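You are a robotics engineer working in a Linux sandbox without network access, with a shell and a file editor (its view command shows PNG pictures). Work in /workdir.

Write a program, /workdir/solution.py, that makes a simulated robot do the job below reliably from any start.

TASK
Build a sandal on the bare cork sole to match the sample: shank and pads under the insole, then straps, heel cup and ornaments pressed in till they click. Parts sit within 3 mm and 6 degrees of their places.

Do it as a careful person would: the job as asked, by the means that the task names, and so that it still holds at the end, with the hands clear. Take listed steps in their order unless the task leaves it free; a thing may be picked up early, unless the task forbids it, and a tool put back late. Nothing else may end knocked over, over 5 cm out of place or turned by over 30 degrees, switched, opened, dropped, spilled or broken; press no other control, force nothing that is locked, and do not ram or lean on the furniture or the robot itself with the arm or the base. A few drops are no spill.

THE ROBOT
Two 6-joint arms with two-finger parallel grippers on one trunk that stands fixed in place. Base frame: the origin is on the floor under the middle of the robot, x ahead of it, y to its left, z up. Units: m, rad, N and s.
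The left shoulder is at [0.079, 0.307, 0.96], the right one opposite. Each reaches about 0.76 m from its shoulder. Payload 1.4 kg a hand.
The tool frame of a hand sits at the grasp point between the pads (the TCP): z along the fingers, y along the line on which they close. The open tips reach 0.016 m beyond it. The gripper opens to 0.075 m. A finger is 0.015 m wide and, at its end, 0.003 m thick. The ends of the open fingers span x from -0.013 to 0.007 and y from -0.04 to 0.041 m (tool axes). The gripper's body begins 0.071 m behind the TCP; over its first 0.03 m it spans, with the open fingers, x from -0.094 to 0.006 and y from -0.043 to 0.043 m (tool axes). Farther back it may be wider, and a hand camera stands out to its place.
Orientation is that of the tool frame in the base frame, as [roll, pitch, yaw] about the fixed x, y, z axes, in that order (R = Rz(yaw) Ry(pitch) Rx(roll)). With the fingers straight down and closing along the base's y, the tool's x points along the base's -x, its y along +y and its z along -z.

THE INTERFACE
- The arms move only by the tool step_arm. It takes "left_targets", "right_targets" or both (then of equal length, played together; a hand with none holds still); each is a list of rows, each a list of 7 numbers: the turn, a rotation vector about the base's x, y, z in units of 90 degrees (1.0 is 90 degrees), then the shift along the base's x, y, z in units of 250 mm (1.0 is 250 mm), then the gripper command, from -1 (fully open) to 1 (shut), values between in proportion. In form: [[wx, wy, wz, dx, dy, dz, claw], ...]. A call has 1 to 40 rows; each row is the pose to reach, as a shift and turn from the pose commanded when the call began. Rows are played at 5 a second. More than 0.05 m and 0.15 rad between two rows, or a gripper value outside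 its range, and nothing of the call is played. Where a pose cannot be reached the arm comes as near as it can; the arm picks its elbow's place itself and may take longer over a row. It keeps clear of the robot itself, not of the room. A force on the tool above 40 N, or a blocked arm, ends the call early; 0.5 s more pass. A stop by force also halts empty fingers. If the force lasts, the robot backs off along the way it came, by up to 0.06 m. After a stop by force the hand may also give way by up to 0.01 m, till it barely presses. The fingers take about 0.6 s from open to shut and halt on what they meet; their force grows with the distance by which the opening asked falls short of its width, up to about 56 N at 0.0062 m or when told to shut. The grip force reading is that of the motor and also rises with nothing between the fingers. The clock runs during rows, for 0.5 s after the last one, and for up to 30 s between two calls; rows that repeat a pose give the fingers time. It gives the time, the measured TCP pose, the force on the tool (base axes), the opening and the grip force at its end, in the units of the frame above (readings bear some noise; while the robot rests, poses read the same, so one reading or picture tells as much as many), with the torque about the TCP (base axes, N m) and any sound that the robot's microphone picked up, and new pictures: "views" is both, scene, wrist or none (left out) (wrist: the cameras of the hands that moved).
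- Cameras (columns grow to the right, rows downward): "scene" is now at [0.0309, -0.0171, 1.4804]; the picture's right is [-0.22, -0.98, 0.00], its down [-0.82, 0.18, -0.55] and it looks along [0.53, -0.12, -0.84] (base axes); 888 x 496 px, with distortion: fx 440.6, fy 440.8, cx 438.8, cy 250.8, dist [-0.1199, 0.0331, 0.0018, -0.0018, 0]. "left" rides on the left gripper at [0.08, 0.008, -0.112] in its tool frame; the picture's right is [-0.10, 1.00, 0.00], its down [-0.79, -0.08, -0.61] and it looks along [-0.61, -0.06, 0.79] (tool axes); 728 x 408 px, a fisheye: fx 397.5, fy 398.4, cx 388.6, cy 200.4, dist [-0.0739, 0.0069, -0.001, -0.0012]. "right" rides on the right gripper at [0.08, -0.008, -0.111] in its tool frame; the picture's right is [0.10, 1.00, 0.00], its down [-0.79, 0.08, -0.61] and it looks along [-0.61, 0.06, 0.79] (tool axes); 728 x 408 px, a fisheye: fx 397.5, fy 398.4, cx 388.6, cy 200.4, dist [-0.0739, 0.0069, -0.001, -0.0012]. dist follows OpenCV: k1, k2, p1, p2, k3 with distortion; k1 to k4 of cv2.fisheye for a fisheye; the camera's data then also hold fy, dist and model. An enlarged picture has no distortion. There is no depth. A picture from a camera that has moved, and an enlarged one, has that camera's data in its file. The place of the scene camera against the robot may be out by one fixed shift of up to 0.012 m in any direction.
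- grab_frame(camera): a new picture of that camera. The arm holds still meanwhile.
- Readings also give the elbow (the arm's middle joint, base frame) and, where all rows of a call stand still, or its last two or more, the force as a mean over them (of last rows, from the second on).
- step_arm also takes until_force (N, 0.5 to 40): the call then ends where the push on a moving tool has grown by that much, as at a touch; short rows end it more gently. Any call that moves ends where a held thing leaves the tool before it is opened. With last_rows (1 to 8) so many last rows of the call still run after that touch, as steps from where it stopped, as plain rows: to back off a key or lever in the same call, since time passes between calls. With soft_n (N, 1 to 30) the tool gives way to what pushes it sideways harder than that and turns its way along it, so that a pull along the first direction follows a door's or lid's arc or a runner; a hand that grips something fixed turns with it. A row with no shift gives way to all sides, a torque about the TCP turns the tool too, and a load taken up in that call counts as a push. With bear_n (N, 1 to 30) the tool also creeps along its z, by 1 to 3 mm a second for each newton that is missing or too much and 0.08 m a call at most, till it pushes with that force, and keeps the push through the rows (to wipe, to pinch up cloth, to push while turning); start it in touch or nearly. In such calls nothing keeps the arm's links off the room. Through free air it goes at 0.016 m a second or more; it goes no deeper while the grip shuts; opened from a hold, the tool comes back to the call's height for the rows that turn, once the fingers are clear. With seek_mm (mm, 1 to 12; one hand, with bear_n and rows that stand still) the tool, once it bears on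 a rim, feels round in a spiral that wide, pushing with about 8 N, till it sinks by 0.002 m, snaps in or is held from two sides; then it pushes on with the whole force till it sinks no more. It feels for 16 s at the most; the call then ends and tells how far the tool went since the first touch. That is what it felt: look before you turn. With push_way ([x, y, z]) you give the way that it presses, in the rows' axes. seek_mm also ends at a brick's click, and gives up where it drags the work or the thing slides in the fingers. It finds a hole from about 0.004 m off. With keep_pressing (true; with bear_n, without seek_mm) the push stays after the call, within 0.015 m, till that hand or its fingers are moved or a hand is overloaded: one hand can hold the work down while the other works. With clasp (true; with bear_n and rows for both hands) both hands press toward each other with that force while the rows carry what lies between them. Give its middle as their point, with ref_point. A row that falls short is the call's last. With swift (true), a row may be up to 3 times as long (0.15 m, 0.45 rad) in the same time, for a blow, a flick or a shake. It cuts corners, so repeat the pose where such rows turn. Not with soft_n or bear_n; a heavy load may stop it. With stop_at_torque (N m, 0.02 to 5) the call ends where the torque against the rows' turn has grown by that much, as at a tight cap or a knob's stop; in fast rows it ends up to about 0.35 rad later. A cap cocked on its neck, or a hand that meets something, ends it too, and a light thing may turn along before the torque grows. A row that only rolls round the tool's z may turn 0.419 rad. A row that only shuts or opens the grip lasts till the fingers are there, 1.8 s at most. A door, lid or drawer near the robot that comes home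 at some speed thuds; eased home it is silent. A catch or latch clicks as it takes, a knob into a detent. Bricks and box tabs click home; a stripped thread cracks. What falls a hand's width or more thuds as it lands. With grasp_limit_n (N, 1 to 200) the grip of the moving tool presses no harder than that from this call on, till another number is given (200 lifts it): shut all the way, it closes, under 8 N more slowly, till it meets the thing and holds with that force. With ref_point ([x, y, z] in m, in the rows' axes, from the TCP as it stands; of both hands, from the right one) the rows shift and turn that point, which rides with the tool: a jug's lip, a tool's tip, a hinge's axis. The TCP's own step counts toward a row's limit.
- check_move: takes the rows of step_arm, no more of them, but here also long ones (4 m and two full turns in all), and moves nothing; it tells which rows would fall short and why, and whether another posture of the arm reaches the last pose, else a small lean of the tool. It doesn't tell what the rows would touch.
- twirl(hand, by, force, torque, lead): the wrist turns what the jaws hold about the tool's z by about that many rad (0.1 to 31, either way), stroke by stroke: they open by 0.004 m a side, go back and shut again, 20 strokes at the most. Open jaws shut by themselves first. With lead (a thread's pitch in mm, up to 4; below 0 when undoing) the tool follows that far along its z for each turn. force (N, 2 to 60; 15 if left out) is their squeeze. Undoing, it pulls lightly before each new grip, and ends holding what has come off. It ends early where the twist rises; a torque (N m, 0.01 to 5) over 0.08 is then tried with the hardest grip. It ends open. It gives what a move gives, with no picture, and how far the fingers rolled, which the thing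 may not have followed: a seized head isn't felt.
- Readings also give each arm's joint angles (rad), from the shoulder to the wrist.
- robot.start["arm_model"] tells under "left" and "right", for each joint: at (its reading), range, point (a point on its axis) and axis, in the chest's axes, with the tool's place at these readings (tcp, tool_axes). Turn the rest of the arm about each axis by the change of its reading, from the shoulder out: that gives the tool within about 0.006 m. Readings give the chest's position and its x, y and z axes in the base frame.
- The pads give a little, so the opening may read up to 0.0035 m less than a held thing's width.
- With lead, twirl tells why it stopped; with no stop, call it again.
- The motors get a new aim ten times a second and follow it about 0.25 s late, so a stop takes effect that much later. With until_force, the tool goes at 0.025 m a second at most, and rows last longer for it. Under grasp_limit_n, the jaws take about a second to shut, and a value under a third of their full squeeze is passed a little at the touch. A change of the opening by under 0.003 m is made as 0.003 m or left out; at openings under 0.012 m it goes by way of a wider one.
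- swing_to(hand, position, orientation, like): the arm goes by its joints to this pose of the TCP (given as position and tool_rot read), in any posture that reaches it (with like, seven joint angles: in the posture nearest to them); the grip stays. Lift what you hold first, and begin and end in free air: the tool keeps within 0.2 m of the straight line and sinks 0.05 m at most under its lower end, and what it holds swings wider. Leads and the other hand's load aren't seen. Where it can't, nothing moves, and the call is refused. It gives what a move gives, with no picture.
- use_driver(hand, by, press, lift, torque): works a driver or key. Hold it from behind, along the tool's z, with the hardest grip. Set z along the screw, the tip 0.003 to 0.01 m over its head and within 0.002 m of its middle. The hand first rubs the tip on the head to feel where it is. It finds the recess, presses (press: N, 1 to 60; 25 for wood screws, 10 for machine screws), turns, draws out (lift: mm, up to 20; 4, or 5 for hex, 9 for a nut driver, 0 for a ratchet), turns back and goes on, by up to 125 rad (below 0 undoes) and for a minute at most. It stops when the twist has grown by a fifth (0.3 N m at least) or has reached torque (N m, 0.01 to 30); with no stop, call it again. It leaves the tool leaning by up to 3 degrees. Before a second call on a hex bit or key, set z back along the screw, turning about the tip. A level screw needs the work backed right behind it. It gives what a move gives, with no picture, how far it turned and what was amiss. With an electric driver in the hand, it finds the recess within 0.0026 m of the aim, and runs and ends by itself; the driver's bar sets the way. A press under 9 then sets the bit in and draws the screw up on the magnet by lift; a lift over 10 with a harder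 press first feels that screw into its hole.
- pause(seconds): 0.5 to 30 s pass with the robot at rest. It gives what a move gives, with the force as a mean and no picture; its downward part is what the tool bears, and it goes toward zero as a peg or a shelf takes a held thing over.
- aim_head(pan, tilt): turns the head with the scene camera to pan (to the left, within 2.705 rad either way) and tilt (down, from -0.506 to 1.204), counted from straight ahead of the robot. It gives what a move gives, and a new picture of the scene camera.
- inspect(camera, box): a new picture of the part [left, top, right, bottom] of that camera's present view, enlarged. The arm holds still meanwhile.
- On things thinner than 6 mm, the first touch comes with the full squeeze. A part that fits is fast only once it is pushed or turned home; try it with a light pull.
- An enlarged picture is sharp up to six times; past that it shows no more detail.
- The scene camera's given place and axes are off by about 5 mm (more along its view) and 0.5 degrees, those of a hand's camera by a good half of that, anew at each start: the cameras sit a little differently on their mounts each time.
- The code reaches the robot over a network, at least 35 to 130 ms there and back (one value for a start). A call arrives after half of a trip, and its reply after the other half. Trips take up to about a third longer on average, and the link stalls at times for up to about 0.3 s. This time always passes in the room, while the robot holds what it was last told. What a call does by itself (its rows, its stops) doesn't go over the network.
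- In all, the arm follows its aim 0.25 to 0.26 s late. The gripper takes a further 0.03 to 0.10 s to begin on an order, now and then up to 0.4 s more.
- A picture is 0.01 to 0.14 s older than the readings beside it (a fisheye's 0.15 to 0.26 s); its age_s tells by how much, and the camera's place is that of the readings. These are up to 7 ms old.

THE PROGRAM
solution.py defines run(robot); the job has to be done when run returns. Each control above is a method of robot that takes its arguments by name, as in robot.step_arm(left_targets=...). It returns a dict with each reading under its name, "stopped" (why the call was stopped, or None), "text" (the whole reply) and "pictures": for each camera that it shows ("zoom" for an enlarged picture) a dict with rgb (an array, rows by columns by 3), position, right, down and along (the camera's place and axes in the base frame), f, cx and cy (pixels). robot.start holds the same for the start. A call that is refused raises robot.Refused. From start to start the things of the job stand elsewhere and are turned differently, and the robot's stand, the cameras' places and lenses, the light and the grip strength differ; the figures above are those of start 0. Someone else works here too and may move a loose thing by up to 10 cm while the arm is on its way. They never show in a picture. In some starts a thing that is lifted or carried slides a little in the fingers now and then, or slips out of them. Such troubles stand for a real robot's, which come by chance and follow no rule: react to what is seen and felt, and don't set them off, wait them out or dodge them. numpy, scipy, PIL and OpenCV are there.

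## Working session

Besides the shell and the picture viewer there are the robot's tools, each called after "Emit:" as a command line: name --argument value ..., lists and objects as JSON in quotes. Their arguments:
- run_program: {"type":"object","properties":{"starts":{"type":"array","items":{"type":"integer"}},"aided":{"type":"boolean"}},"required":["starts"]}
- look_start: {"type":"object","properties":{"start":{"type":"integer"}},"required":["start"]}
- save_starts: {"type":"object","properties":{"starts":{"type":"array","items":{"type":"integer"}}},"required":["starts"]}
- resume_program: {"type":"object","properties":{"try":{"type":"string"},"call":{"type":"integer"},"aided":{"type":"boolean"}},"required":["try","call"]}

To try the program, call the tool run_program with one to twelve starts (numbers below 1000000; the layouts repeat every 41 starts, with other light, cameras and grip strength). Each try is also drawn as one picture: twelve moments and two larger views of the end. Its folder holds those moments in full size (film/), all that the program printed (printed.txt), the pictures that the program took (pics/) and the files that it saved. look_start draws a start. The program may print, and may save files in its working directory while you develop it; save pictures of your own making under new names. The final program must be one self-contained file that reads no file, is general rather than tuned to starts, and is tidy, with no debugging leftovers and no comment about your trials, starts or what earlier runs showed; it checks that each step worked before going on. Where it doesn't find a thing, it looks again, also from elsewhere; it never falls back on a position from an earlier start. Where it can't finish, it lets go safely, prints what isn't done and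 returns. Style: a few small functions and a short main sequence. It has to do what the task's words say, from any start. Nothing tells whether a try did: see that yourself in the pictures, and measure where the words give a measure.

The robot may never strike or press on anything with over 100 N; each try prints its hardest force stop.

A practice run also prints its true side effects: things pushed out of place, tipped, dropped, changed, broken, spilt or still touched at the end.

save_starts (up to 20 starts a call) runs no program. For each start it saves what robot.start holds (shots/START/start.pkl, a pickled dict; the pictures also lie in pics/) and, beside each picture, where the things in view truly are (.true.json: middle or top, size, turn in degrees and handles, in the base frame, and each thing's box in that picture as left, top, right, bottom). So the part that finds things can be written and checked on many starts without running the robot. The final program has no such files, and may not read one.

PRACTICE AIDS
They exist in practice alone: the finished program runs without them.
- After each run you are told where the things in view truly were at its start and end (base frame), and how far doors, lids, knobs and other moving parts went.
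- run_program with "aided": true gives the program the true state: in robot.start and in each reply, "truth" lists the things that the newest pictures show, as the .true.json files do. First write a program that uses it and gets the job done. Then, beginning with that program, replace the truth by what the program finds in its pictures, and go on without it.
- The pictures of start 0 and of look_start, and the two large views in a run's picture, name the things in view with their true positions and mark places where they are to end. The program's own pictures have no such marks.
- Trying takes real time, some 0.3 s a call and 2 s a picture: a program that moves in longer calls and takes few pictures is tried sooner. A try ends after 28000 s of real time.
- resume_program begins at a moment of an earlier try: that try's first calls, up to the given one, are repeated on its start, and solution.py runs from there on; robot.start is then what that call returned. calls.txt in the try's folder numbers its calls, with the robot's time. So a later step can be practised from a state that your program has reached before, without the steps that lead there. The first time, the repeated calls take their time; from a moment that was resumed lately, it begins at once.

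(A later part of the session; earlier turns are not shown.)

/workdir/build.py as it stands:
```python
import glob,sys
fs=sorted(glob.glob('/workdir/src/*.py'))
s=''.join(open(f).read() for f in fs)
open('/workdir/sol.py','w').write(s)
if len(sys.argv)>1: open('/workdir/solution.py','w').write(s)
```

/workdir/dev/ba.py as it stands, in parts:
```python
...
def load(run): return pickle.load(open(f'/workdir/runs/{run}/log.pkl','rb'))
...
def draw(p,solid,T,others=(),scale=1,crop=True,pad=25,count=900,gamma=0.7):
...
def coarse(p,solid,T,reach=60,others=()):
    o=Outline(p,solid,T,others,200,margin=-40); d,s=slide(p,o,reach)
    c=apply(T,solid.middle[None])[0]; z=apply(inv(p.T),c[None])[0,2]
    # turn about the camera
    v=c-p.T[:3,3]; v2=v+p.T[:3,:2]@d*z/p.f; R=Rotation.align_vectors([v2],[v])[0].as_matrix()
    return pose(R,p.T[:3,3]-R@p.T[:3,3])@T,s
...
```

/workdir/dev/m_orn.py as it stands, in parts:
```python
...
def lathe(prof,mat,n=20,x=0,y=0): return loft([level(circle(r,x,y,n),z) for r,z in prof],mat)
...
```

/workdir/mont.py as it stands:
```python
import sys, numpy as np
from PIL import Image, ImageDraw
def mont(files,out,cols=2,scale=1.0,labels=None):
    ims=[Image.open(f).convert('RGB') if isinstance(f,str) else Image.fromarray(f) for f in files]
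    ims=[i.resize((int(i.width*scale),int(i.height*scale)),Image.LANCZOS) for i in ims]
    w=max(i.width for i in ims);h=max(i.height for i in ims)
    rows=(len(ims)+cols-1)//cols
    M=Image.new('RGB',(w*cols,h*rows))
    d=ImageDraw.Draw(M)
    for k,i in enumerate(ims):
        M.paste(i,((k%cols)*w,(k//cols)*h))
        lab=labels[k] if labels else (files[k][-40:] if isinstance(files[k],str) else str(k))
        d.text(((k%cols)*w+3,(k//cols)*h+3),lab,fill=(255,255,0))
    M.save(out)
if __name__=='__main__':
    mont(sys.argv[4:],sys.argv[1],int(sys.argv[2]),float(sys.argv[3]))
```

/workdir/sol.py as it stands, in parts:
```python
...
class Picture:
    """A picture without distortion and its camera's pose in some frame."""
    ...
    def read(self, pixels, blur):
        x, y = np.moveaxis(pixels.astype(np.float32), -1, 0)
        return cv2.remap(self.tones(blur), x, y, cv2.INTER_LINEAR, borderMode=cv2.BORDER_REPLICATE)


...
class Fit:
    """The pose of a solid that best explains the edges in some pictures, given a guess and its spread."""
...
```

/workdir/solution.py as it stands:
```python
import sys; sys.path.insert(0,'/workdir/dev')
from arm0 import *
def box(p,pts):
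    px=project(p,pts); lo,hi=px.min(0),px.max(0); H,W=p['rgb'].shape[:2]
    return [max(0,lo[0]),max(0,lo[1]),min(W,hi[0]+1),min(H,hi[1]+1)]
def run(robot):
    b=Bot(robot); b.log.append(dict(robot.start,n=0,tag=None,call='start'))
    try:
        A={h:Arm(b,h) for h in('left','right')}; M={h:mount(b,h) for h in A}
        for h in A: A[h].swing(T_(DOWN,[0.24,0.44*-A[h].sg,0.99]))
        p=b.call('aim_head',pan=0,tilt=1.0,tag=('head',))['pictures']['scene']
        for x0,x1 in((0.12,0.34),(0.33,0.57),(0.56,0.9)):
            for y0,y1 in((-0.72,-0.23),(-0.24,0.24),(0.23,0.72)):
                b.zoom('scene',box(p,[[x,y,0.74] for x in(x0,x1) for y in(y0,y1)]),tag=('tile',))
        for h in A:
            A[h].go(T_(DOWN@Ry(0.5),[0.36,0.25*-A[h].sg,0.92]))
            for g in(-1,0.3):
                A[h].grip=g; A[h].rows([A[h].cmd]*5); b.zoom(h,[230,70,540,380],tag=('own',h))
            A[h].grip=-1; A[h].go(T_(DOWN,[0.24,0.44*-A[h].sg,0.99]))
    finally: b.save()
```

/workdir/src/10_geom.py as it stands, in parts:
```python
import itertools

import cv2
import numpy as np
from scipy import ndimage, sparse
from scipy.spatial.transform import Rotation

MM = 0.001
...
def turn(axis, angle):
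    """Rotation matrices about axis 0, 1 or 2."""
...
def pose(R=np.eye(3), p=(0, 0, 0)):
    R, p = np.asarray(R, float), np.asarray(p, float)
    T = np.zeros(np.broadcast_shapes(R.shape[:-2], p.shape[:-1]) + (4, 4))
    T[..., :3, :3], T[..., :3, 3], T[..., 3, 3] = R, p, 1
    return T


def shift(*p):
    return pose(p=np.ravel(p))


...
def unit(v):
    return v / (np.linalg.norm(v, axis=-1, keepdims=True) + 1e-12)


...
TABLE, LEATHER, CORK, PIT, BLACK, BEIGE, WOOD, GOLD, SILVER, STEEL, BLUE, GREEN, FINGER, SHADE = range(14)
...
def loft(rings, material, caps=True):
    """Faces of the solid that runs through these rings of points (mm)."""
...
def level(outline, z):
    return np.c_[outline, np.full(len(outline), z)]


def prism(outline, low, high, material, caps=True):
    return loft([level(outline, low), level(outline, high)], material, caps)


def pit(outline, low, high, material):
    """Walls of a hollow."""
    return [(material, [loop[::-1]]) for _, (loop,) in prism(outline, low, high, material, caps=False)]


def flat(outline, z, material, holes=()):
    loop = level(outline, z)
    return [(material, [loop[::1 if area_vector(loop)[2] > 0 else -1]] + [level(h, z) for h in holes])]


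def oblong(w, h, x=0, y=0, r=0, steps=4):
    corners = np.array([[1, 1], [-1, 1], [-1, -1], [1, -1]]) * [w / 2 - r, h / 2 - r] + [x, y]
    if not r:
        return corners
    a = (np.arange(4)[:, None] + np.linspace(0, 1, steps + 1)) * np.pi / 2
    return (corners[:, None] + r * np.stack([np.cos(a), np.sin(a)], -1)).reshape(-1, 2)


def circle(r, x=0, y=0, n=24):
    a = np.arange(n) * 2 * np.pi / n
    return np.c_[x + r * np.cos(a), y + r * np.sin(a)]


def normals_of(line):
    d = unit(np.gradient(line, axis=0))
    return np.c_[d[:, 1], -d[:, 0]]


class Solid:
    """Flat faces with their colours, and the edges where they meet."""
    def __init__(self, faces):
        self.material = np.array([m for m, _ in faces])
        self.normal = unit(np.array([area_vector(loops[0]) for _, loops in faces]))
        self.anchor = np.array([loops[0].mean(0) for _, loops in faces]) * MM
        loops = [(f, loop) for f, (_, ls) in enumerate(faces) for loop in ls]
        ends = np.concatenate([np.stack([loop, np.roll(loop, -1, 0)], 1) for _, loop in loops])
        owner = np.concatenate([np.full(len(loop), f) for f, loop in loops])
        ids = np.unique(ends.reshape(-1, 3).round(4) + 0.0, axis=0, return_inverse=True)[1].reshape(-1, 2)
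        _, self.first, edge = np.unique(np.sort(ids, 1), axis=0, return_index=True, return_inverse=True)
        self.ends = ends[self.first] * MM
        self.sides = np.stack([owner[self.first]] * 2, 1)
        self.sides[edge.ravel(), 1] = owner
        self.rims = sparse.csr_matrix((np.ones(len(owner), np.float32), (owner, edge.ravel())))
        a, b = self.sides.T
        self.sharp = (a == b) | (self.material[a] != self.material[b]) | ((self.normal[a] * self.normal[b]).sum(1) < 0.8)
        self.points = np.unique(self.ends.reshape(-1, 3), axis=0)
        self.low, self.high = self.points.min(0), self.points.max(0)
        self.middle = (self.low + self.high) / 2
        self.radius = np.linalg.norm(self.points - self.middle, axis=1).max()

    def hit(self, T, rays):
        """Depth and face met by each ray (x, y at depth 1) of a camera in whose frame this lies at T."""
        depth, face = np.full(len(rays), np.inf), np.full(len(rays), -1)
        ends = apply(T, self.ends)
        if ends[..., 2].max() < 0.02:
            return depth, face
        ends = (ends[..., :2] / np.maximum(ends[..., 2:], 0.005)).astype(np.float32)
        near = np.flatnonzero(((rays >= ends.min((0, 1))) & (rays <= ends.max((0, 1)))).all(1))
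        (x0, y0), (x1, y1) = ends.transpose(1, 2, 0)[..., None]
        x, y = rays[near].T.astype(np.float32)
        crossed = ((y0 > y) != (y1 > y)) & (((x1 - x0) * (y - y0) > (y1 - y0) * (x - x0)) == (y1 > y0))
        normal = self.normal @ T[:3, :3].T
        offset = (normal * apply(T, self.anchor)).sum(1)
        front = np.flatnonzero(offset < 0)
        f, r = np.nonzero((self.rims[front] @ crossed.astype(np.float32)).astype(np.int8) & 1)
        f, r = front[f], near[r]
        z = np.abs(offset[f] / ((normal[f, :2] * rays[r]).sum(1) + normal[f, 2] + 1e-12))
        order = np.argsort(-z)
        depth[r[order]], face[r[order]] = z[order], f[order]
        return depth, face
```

View /workdir/v/m.png

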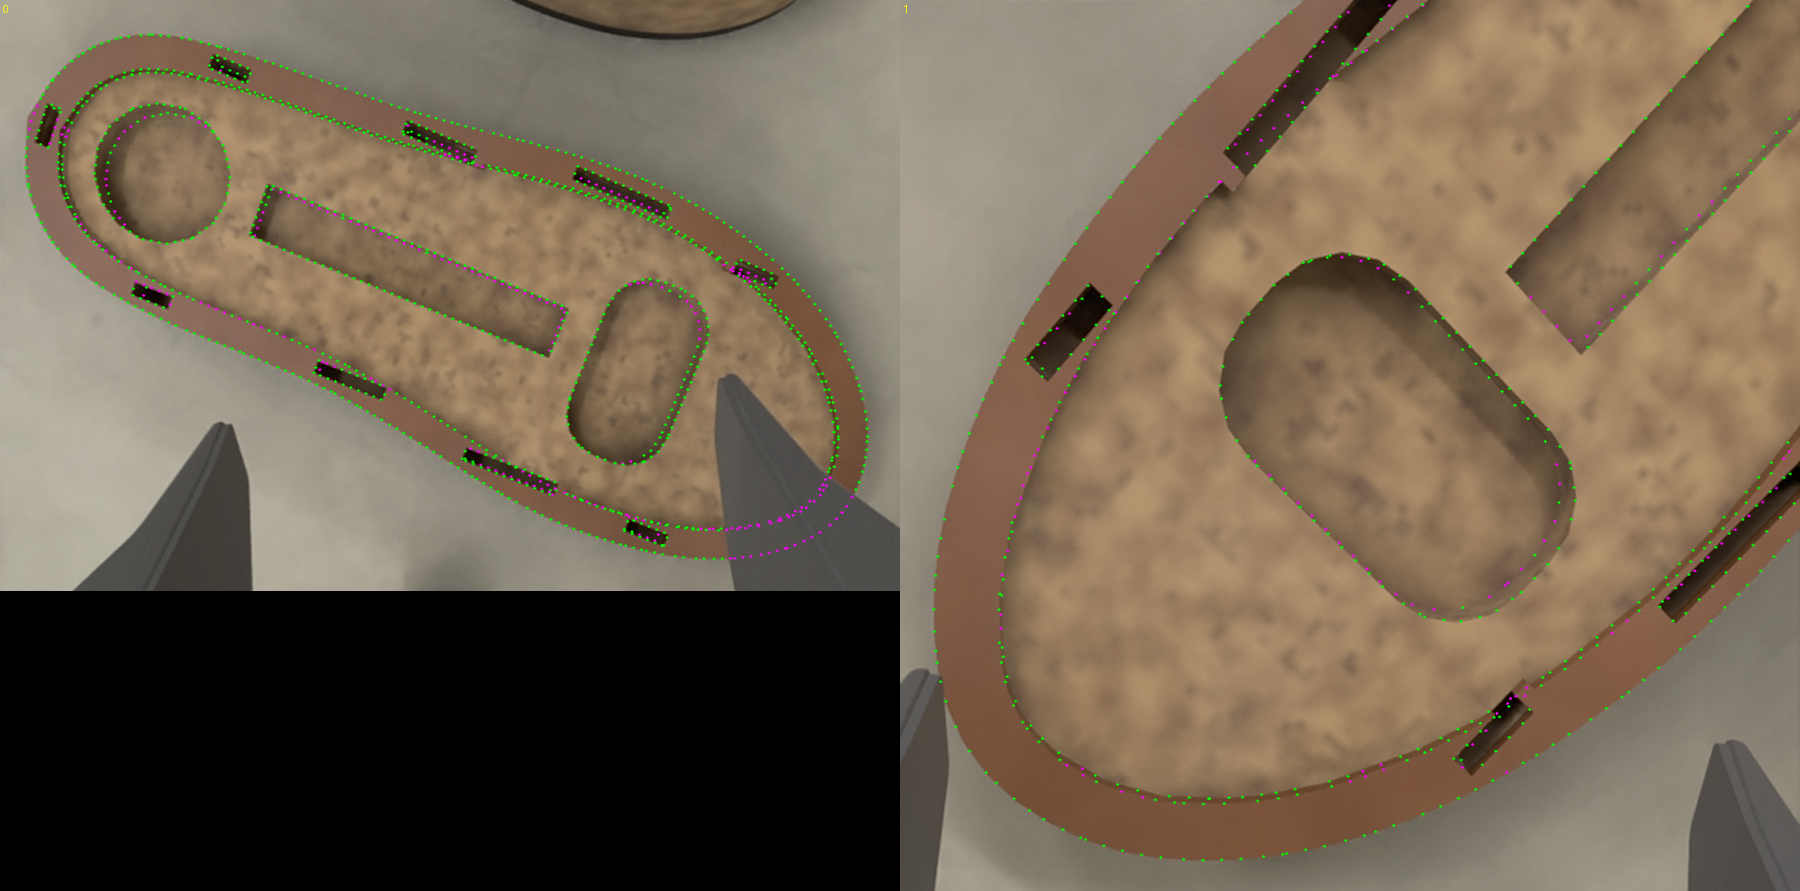

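```bash
cd /workdir && python3 - <<'E'
s=open('src/10_geom.py').read()
s=s.replace("from scipy import ndimage, sparse\n","from scipy import ndimage, sparse\nfrom scipy.interpolate import CubicSpline\n")
s=s.replace('''def normals_of(line):''','''def lathe(profile, material, n=24, x=0):
    return loft([level(circle(r, x, 0, n), z) for r, z in profile], material)


def curve(points, count):
    """A smooth line through the points."""
    run = np.r_[0, np.cumsum(np.linalg.norm(np.diff(points, axis=0), axis=1))]
    return CubicSpline(run, points)(np.interp(np.linspace(0, len(run) - 1, count), np.arange(len(run)), run))


def moved(faces, T):
    return [(m, [loop @ T[:3, :3].T + T[:3, 3] / MM for loop in loops]) for m, loops in faces]


def loop_normals(loop):
    return unit(np.roll(loop, -1, 0) - np.roll(loop, 1, 0))[:, ::-1] * [1, -1]


def normals_of(line):''')
s=s.replace("        self.material = np.array([m for m, _ in faces])\n","        self.faces = faces\n        self.material = np.array([m for m, _ in faces])\n")
s=s.replace('''    def hit(self, T, rays):''','''    @functools.cached_property
    def skin(self):
        """Points on the surface, about a millimetre apart, and their materials."""
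        points, materials = [], []
        for (material, loops), n in zip(self.faces, self.normal):
            u = unit(loops[0][1] - loops[0][0])
            axes = np.stack([u, np.cross(n, u)])
            plane = [(loop - loops[0][0]) @ axes.T for loop in loops]
            low, size = plane[0].min(0), np.ptp(plane[0], axis=0) + 1e-6
            cells = np.ceil(size).astype(int)
            mask = cv2.fillPoly(np.zeros(cells[::-1] + 1, np.uint8),
                                [np.rint((p - low) / size * cells).astype(np.int32) for p in plane], 1)
            points.append((np.argwhere(mask)[:, ::-1] * size / cells + low) @ axes + loops[0][0])
            materials.append(np.full(len(points[-1]), material))
        points = np.concatenate(points)
        keep = np.unique(np.rint(points / 0.9).astype(int) @ [1, 1000, 1000000], return_index=True)[1]
        return points[keep] * MM, np.concatenate(materials)[keep]

    def hit(self, T, rays):''').replace("import itertools\n","import functools\nimport itertools\n")
open('src/10_geom.py','w').write(s)
E
cat > src/20_models.py <<'E'


# ---------------------------------------------------------------- the things, measured in mm

TOP, FLOOR, TAB, PIN = 34.0, 31.1, 9.5, 5.2
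OUTLINE = curve(np.array([
    (-0.7, -127.8), (-17.9, -122.3), (-26.6, -115.2), (-33.3, -104.1), (-37.2, -87.1), (-39.5, -59.7),
    (-41.7, -30.8), (-45.9, -1.4), (-48.9, 26.0), (-48.6, 48.6), (-44.4, 71.7), (-37.4, 91.2), (-27.2, 107.4),
    (-15.2, 119.1), (-3.3, 125.3), (8.7, 127.0), (18.4, 125.1), (28.0, 118.5), (37.1, 106.7), (44.6, 89.0),
    (48.3, 68.9), (49.0, 44.9), (45.8, 20.4), (40.3, -9.2), (37.3, -34.7), (37.0, -63.7), (35.6, -88.6),
    (31.9, -104.3), (25.2, -115.3), (16.5, -122.4), (-0.7, -127.8)]), 91)[:-1]
SLOTS = {"heel cup": (-0.78, -82.0, 32.23, 10), "instep strap": (-2.0, -22.5, 34.94, 20),
         "wide strap": (-1.6, 29.7, 41.95, 28), "toe strap": (2.39, 73.8, 39.95, 12)}
POCKETS = {"shank": (oblong(14, 90), -1.62, -17.57, 6), "heel pad": (circle(18, n=16), -0.61, -90.86, 9),
           "forefoot pad": (oblong(52, 30, r=12), 0.38, 53.74, 9)}
ARCHES = {
    "toe strap": [(40.0, 9.5), (38.9, 16.3), (35.6, 22.1), (29.9, 27.0), (21.6, 30.7), (11.6, 33.1), (0, 34.0)],
    "wide strap": [(42.0, 9.5), (40.8, 23.1), (37.6, 33.5), (32.2, 41.7), (24.2, 47.5), (13.7, 50.6), (0, 51.8)],
    "instep strap": [(35.0, 9.5), (34.3, 29.3), (32.0, 46.4), (28.1, 59.8), (25.6, 64.7), (22.5, 68.6),
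                     (18.7, 71.2), (14.2, 72.9), (0, 74.0)]}
CUP_WALL = [(32.6, 45.2, 28.9), (31.7, 36.9, 37.2), (30.4, 27.9, 43.8), (27.9, 19.6, 48.8), (23.7, 12.3, 52.4),
            (17.2, 5.9, 55.2), (9.1, 1.9, 56.8), (0, 0.1, 57.3)]


def mirrored(half):
    half = np.array(half, float)
    other = half[-2::-1].copy()
    other[:, 0] *= -1
    return np.r_[half, other]


def inset(by, from_slots):
    """The sole's outline drawn in by so much, with a notch where a slot comes near."""
    line = OUTLINE + by * loop_normals(OUTLINE)
    for x, y, half, width in SLOTS.values():
        ends = y + np.array([-1, 1]) * (width / 2 + 3 + from_slots)
        for side, end in itertools.product((-1, 1), ends):
            after = np.roll(line, -1, 0)
            i = np.flatnonzero(((line[:, 1] > end) != (after[:, 1] > end)) & (line[:, 0] * side > 0))[0]
            cuts = [line[i] + (after[i] - line[i]) * (end + d - line[i, 1]) / (after[i, 1] - line[i, 1])
                    for d in (0.01 * -side * -1, 0.01 * -side)]
            if abs(cuts[0][0] - x) > half - 2 - from_slots:
                line = np.insert(line, i + 1, cuts, axis=0)
        beside = (line[:, 1] > ends[0]) & (line[:, 1] < ends[1])
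        line[beside, 0] = x + np.clip(line[beside, 0] - x, 2 + from_slots - half, half - 2 - from_slots)
    return line


def sole_faces():
    slots = [oblong(10.8, 3.8, -0.75, -122.4)]
    slots += [oblong(3.8, width + 0.8, x + side * half, y) for x, y, half, width in SLOTS.values() for side in (-1, 1)]
    pockets = [(shape * (1 + 1.15 / np.ptp(shape, axis=0)) + [x, y], FLOOR - depth)
               for shape, x, y, depth in POCKETS.values()]
    recess = inset(8.6, 0)
    faces = prism(OUTLINE, 0, 5.1, BLACK, False) + prism(OUTLINE, 5.1, 31, CORK, False)
    faces += prism(OUTLINE, 31, TOP, LEATHER, False) + flat(OUTLINE, TOP, LEATHER, [recess] + slots)
    faces += pit(recess, FLOOR, TOP, SHADE) + flat(recess, FLOOR, CORK, [shape for shape, _ in pockets])
    for slot in slots:
        faces += pit(slot, 24, TOP, SHADE) + flat(slot, 24, SHADE)
    for shape, low in pockets:
        faces += pit(shape, low, FLOOR, PIT) + flat(shape, low, PIT)
    return faces


def tab_faces(width, x, y=0.0, angle=0.0):
    rings = [level(oblong(1.2, width - 2.8), 0), level(oblong(3, width), 2), level(oblong(3, width), TAB - 0.001)]
    return moved(loft(rings, LEATHER), pose(turn(2, angle), [x * MM, y * MM, 0]))


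def arch_of(name):
    line = curve(mirrored(ARCHES[name]), 2 * len(mirrored(ARCHES[name])) - 1)
    normals = normals_of(line)
    normals[[0, -1]] = (1, 0), (-1, 0)
    return line, normals


def strap_faces(name):
    width, (line, normals) = SLOTS[name][3], arch_of(name)
    rings = [[(x + i * nx * 1.48, j * (width / 2 + 2.95), z + i * nz * 1.48) for i, j in oblong(2, 2)]
             for (x, z), (nx, nz) in zip(line, normals)]
    return loft(rings, LEATHER) + tab_faces(width, line[0, 0]) + tab_faces(width, -line[0, 0])


def cup_faces():
    wall = curve(mirrored(CUP_WALL), 29)
    rings = [[(*(point[:2] + i * normal * 1.35), z) for i, z in ((1, TAB), (-1, TAB), (-1, point[2]), (1, point[2]))]
             for point, normal in zip(wall, normals_of(wall))]
    return loft(rings, LEATHER) + tab_faces(10, 32.23, 40.4) + tab_faces(10, -32.23, 40.4) + tab_faces(10, 0, 0, np.pi / 2)


def stud_faces(radius, dome, pin, material):
    cap = [(dome * np.cos(a), 11 + 3.1 * np.sin(a)) for a in np.radians([0, 25, 50, 72])]
    return (lathe([(0.6 * pin, 0), (pin, 1.2), (pin, PIN - 0.001)], material, 12)
            + lathe([(radius, PIN), (radius, 10.5)] + cap, material))


def buckle_faces():
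    half = mirrored([(25.5, 0), (24.7, 5.2), (20.8, 9.1), (14.2, 11.5), (8.0, 11.7), (0, 10.7)])
    line, a = curve(np.r_[half, -half[1:]], 41)[:-1], np.arange(12) * np.pi / 6
    plan = line[:, None] + 2.6 * np.cos(a)[:, None] * loop_normals(line)[:, None]
    rings = np.dstack([plan, 6 + 2.05 * np.sin(a) - 4 * (plan[..., 0] / 25) ** 2])
    faces = loft(np.r_[rings, rings[:1]], GOLD, False) + prism(oblong(22, 11.5), PIN, 7.8, GOLD)
    faces += prism(oblong(8.7, 18), PIN + 0.1, 7.5, GOLD)
    return faces + sum((lathe([(0.3, 0.2), (1.4, 1.6), (1, 2.3), (1, PIN - 0.01)], STEEL, 12, x) for x in (-7, 7)), [])


def stand_faces():
    posts = prism(circle(6, 0, 7, 12), 6.01, 18, WOOD) + prism(circle(5, 0, 45, 12), 6.01, 18, WOOD)
    return prism(oblong(50, 150), 0, 6, WOOD) + prism(oblong(18, 64, 0, -38), 6.01, 18, WOOD) + posts


def seat(x, y, z):
    return shift(x * MM, y * MM, z * MM)


def on_strap(name):
    return SEATS[name] @ seat(0, 0, ARCHES[name][-1][1] + 1.5 - PIN)


SEATS = {name: seat(x, y, FLOOR - depth) for name, (_, x, y, depth) in POCKETS.items()}
SEATS["insole"] = seat(0, 0, FLOOR)
SEATS.update({name: seat(*SLOTS[name][:2], TOP - TAB) for name in ARCHES})
SEATS["heel cup"] = seat(-0.77, -122.4, TOP - TAB)
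CARRIERS = {"small stud": "toe strap", "buckle": "wide strap", "large stud": "instep strap"}
SEATS.update({name: on_strap(strap) for name, strap in CARRIERS.items()})

FACES = {name: prism(shape, 0, depth, material)
         for (name, (shape, _, _, depth)), material in zip(POCKETS.items(), (STEEL, BLUE, GREEN))}
FACES.update({name: strap_faces(name) for name in ARCHES})
FACES.update({
    "sole": sole_faces(), "insole": prism(inset(9.6, 1), 0, 4, BEIGE), "heel cup": cup_faces(),
    "small stud": stud_faces(7, 5.1, 2.1, GOLD), "large stud": stud_faces(11, 8, 3, SILVER), "buckle": buckle_faces(),
    "stand": stand_faces(), "block": prism(oblong(50, 30), 0, 12, WOOD), "rest": prism(oblong(30, 220), 0, 14, WOOD),
    "sign": loft([[(-20, y, 0), (20, y, 0), (0, y, 50)] for y in (-48, 48)], SILVER)})
FACES["sample"] = FACES["sole"] + sum((moved(FACES[name], T) for name, T in SEATS.items() if name not in POCKETS), [])
SOLIDS = {name: Solid(faces) for name, faces in FACES.items()}

FINGER_RINGS = [(16, 4.2, -3.8, 0.1, 1.8), (15.5, 6, -5.4, 0.1, 2.7), (2, 6, -17.7, 0.1, 5.2), (-11.4, 6.1, -29.9, 0.9, 7.6),
                (-24.3, 6.2, -41, 1.6, 12.9), (-47.6, 6.3, -63, 3, 22.6), (-62, 6.4, -90, 3.6, 25)]


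@functools.lru_cache(maxsize=40)
def fingers(opening):
    """Both fingers in the tool frame, at this opening in mm."""
    return Solid(sum((loft([[(x, side * (opening / 2 + y), z)
                             for x, y in ((front, inner), (front, outer), (back, min(outer, inner + 3)), (back, inner))]
                            for z, front, back, inner, outer in FINGER_RINGS], FINGER) for side in (-1, 1)), []))
E
python3 build.py; cat > dev/t5.py <<'E'
import time; t=time.time()
from ba import *
print(time.time()-t)
for n,S in SOLIDS.items(): t=time.time(); k=len(S.skin[0]); print(n,len(S.faces),(S.high-S.low)*1e3,k,round(time.time()-t,2))
ims=[]
L=load('009_start1'); 
for e in L:
    if e['n'] in(51,59,130,138):
        p=Picture(e['pictures']['zoom']); tr=[t for t in e['truth'] if 'finished' in t['name']] if isinstance(e['truth'],list) else []
        print(tr); tr=tr[0]; S=SOLIDS['sample']; T0=pose(turn(2,np.radians(tr['yaw'])),[*tr['centre'][:2],0.74]); T,s=coarse(p,S,T0,50)
        t=time.time(); f=Fit([(p,())],S,T0,[.02]*3+[.1]*3,(16,12,8,6,4,3),T,count=1500); print(f.quality,time.time()-t); ims.append(draw(p,S,f.T,scale=900,count=3000))
mont(ims,'/workdir/v/m.png',2,1)
E
python3 dev/t5.py
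```

```text
0.8805503845214844
shank 6 [14. 90.  6.] 4216 0.0
heel pad 18 [36. 36.  9.] 3142 0.0
forefoot pad 22 [52. 30.  9.] 4506 0.0
toe strap 118 [83.   17.9  35.48] 5501 0.01
wide strap 118 [87.   33.9  53.28] 12551 0.01
instep strap 150 [73.   25.9  75.48] 11945 0.01
sole 458 [ 98.368 254.8    34.   ] 53923 0.04
insole 100 [ 79.168 235.602   4.   ] 31280 0.01
heel cup 144 [67.46 46.9  57.3 ] 12154 0.01
small stud 148 [14.    14.    13.948] 810 0.01
large stud 148 [22.    22.    13.948] 1498 0.01
buckle 568 [56.251 28.813  8.445] 3736 0.03
stand 40 [ 50. 150.  18.] 22661 0.0
block 6 [50. 30. 12.] 5296 0.0
rest 6 [ 30. 220.  14.] 21264 0.0
sign 5 [40. 96. 50.] 16465 0.0
sample 1952 [ 98.368 254.8   108.748] 120159 0.15
[{'name': 'finished sandal', 'centre': [0.614, 0.021, 0.795], 'size': [0.098, 0.254, 0.109], 'yaw': 174.0, 'tilt': 0, 'foot_top_z': [0.74, 0.849]}]
0.39293544457978086 1.0324273109436035
[{'name': 'finished sandal', 'centre': [0.614, 0.021, 0.795], 'size': [0.098, 0.254, 0.109], 'yaw': 174.0, 'tilt': 0, 'foot_top_z': [0.74, 0.849]}]
0.17424673109721436 0.7270462512969971
[{'name': 'finished sandal', 'centre': [0.614, 0.021, 0.795], 'size': [0.098, 0.254, 0.109], 'yaw': 174.0, 'tilt': 0, 'foot_top_z': [0.74, 0.849]}]
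0.41440659579084405 0.9959690570831299
[{'name': 'finished sandal', 'centre': [0.614, 0.021, 0.795], 'size': [0.098, 0.254, 0.109], 'yaw': 174.0, 'tilt': 0, 'foot_top_z': [0.74, 0.849]}]
0.3367371748115731 1.1691174507141113
```

View /workdir/v/m.png

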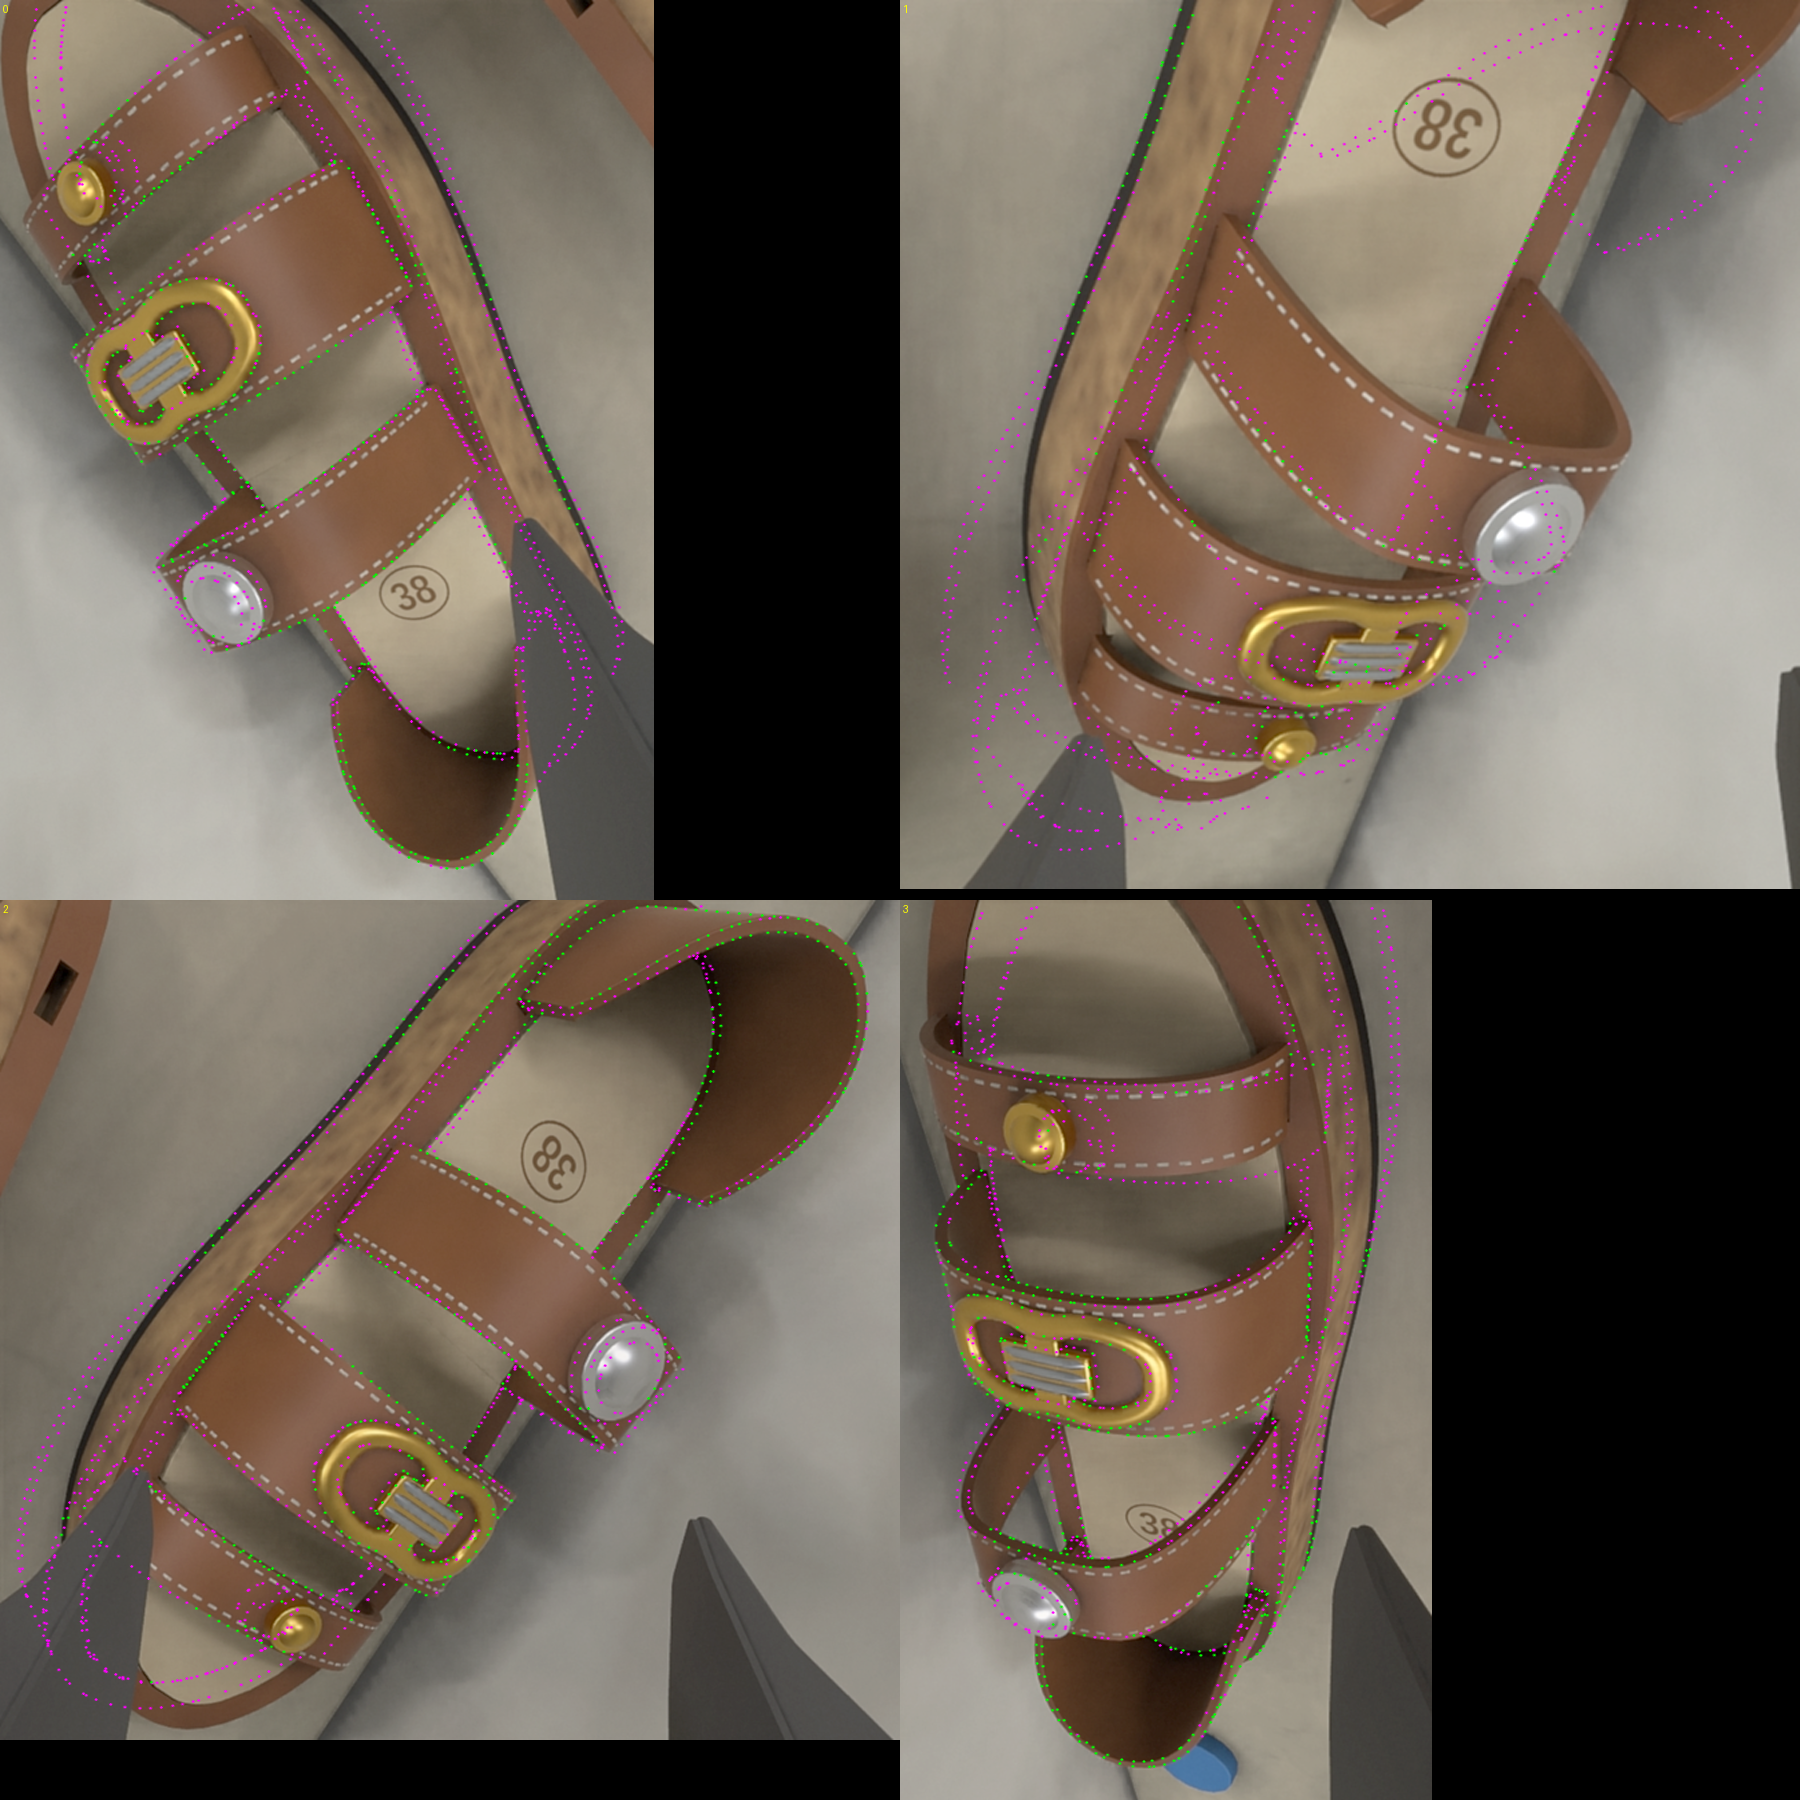

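```bash
cd /workdir; ls; wc -l src/*.py dev/*.py
```

```text
build.py
dev
mont.py
pics
runs
shots
sol.py
solution.py
src
start0
v
  202 src/10_geom.py
  147 src/20_models.py
  149 src/30_vision.py
   12 dev/an1.py
   83 dev/arm0.py
   51 dev/ba.py
   24 dev/kin.py
   26 dev/m_cup.py
   44 dev/m_finger.py
   39 dev/m_orn.py
   51 dev/m_sole.py
   37 dev/m_sole2.py
   35 dev/m_strap.py
   10 dev/show.py
   15 dev/stitch.py
    4 dev/t1.py
   14 dev/t2.py
   17 dev/t3.py
   19 dev/t4.py
   12 dev/t5.py
   13 dev/unwrap.py
   61 dev/x0.py
 1065 total
```

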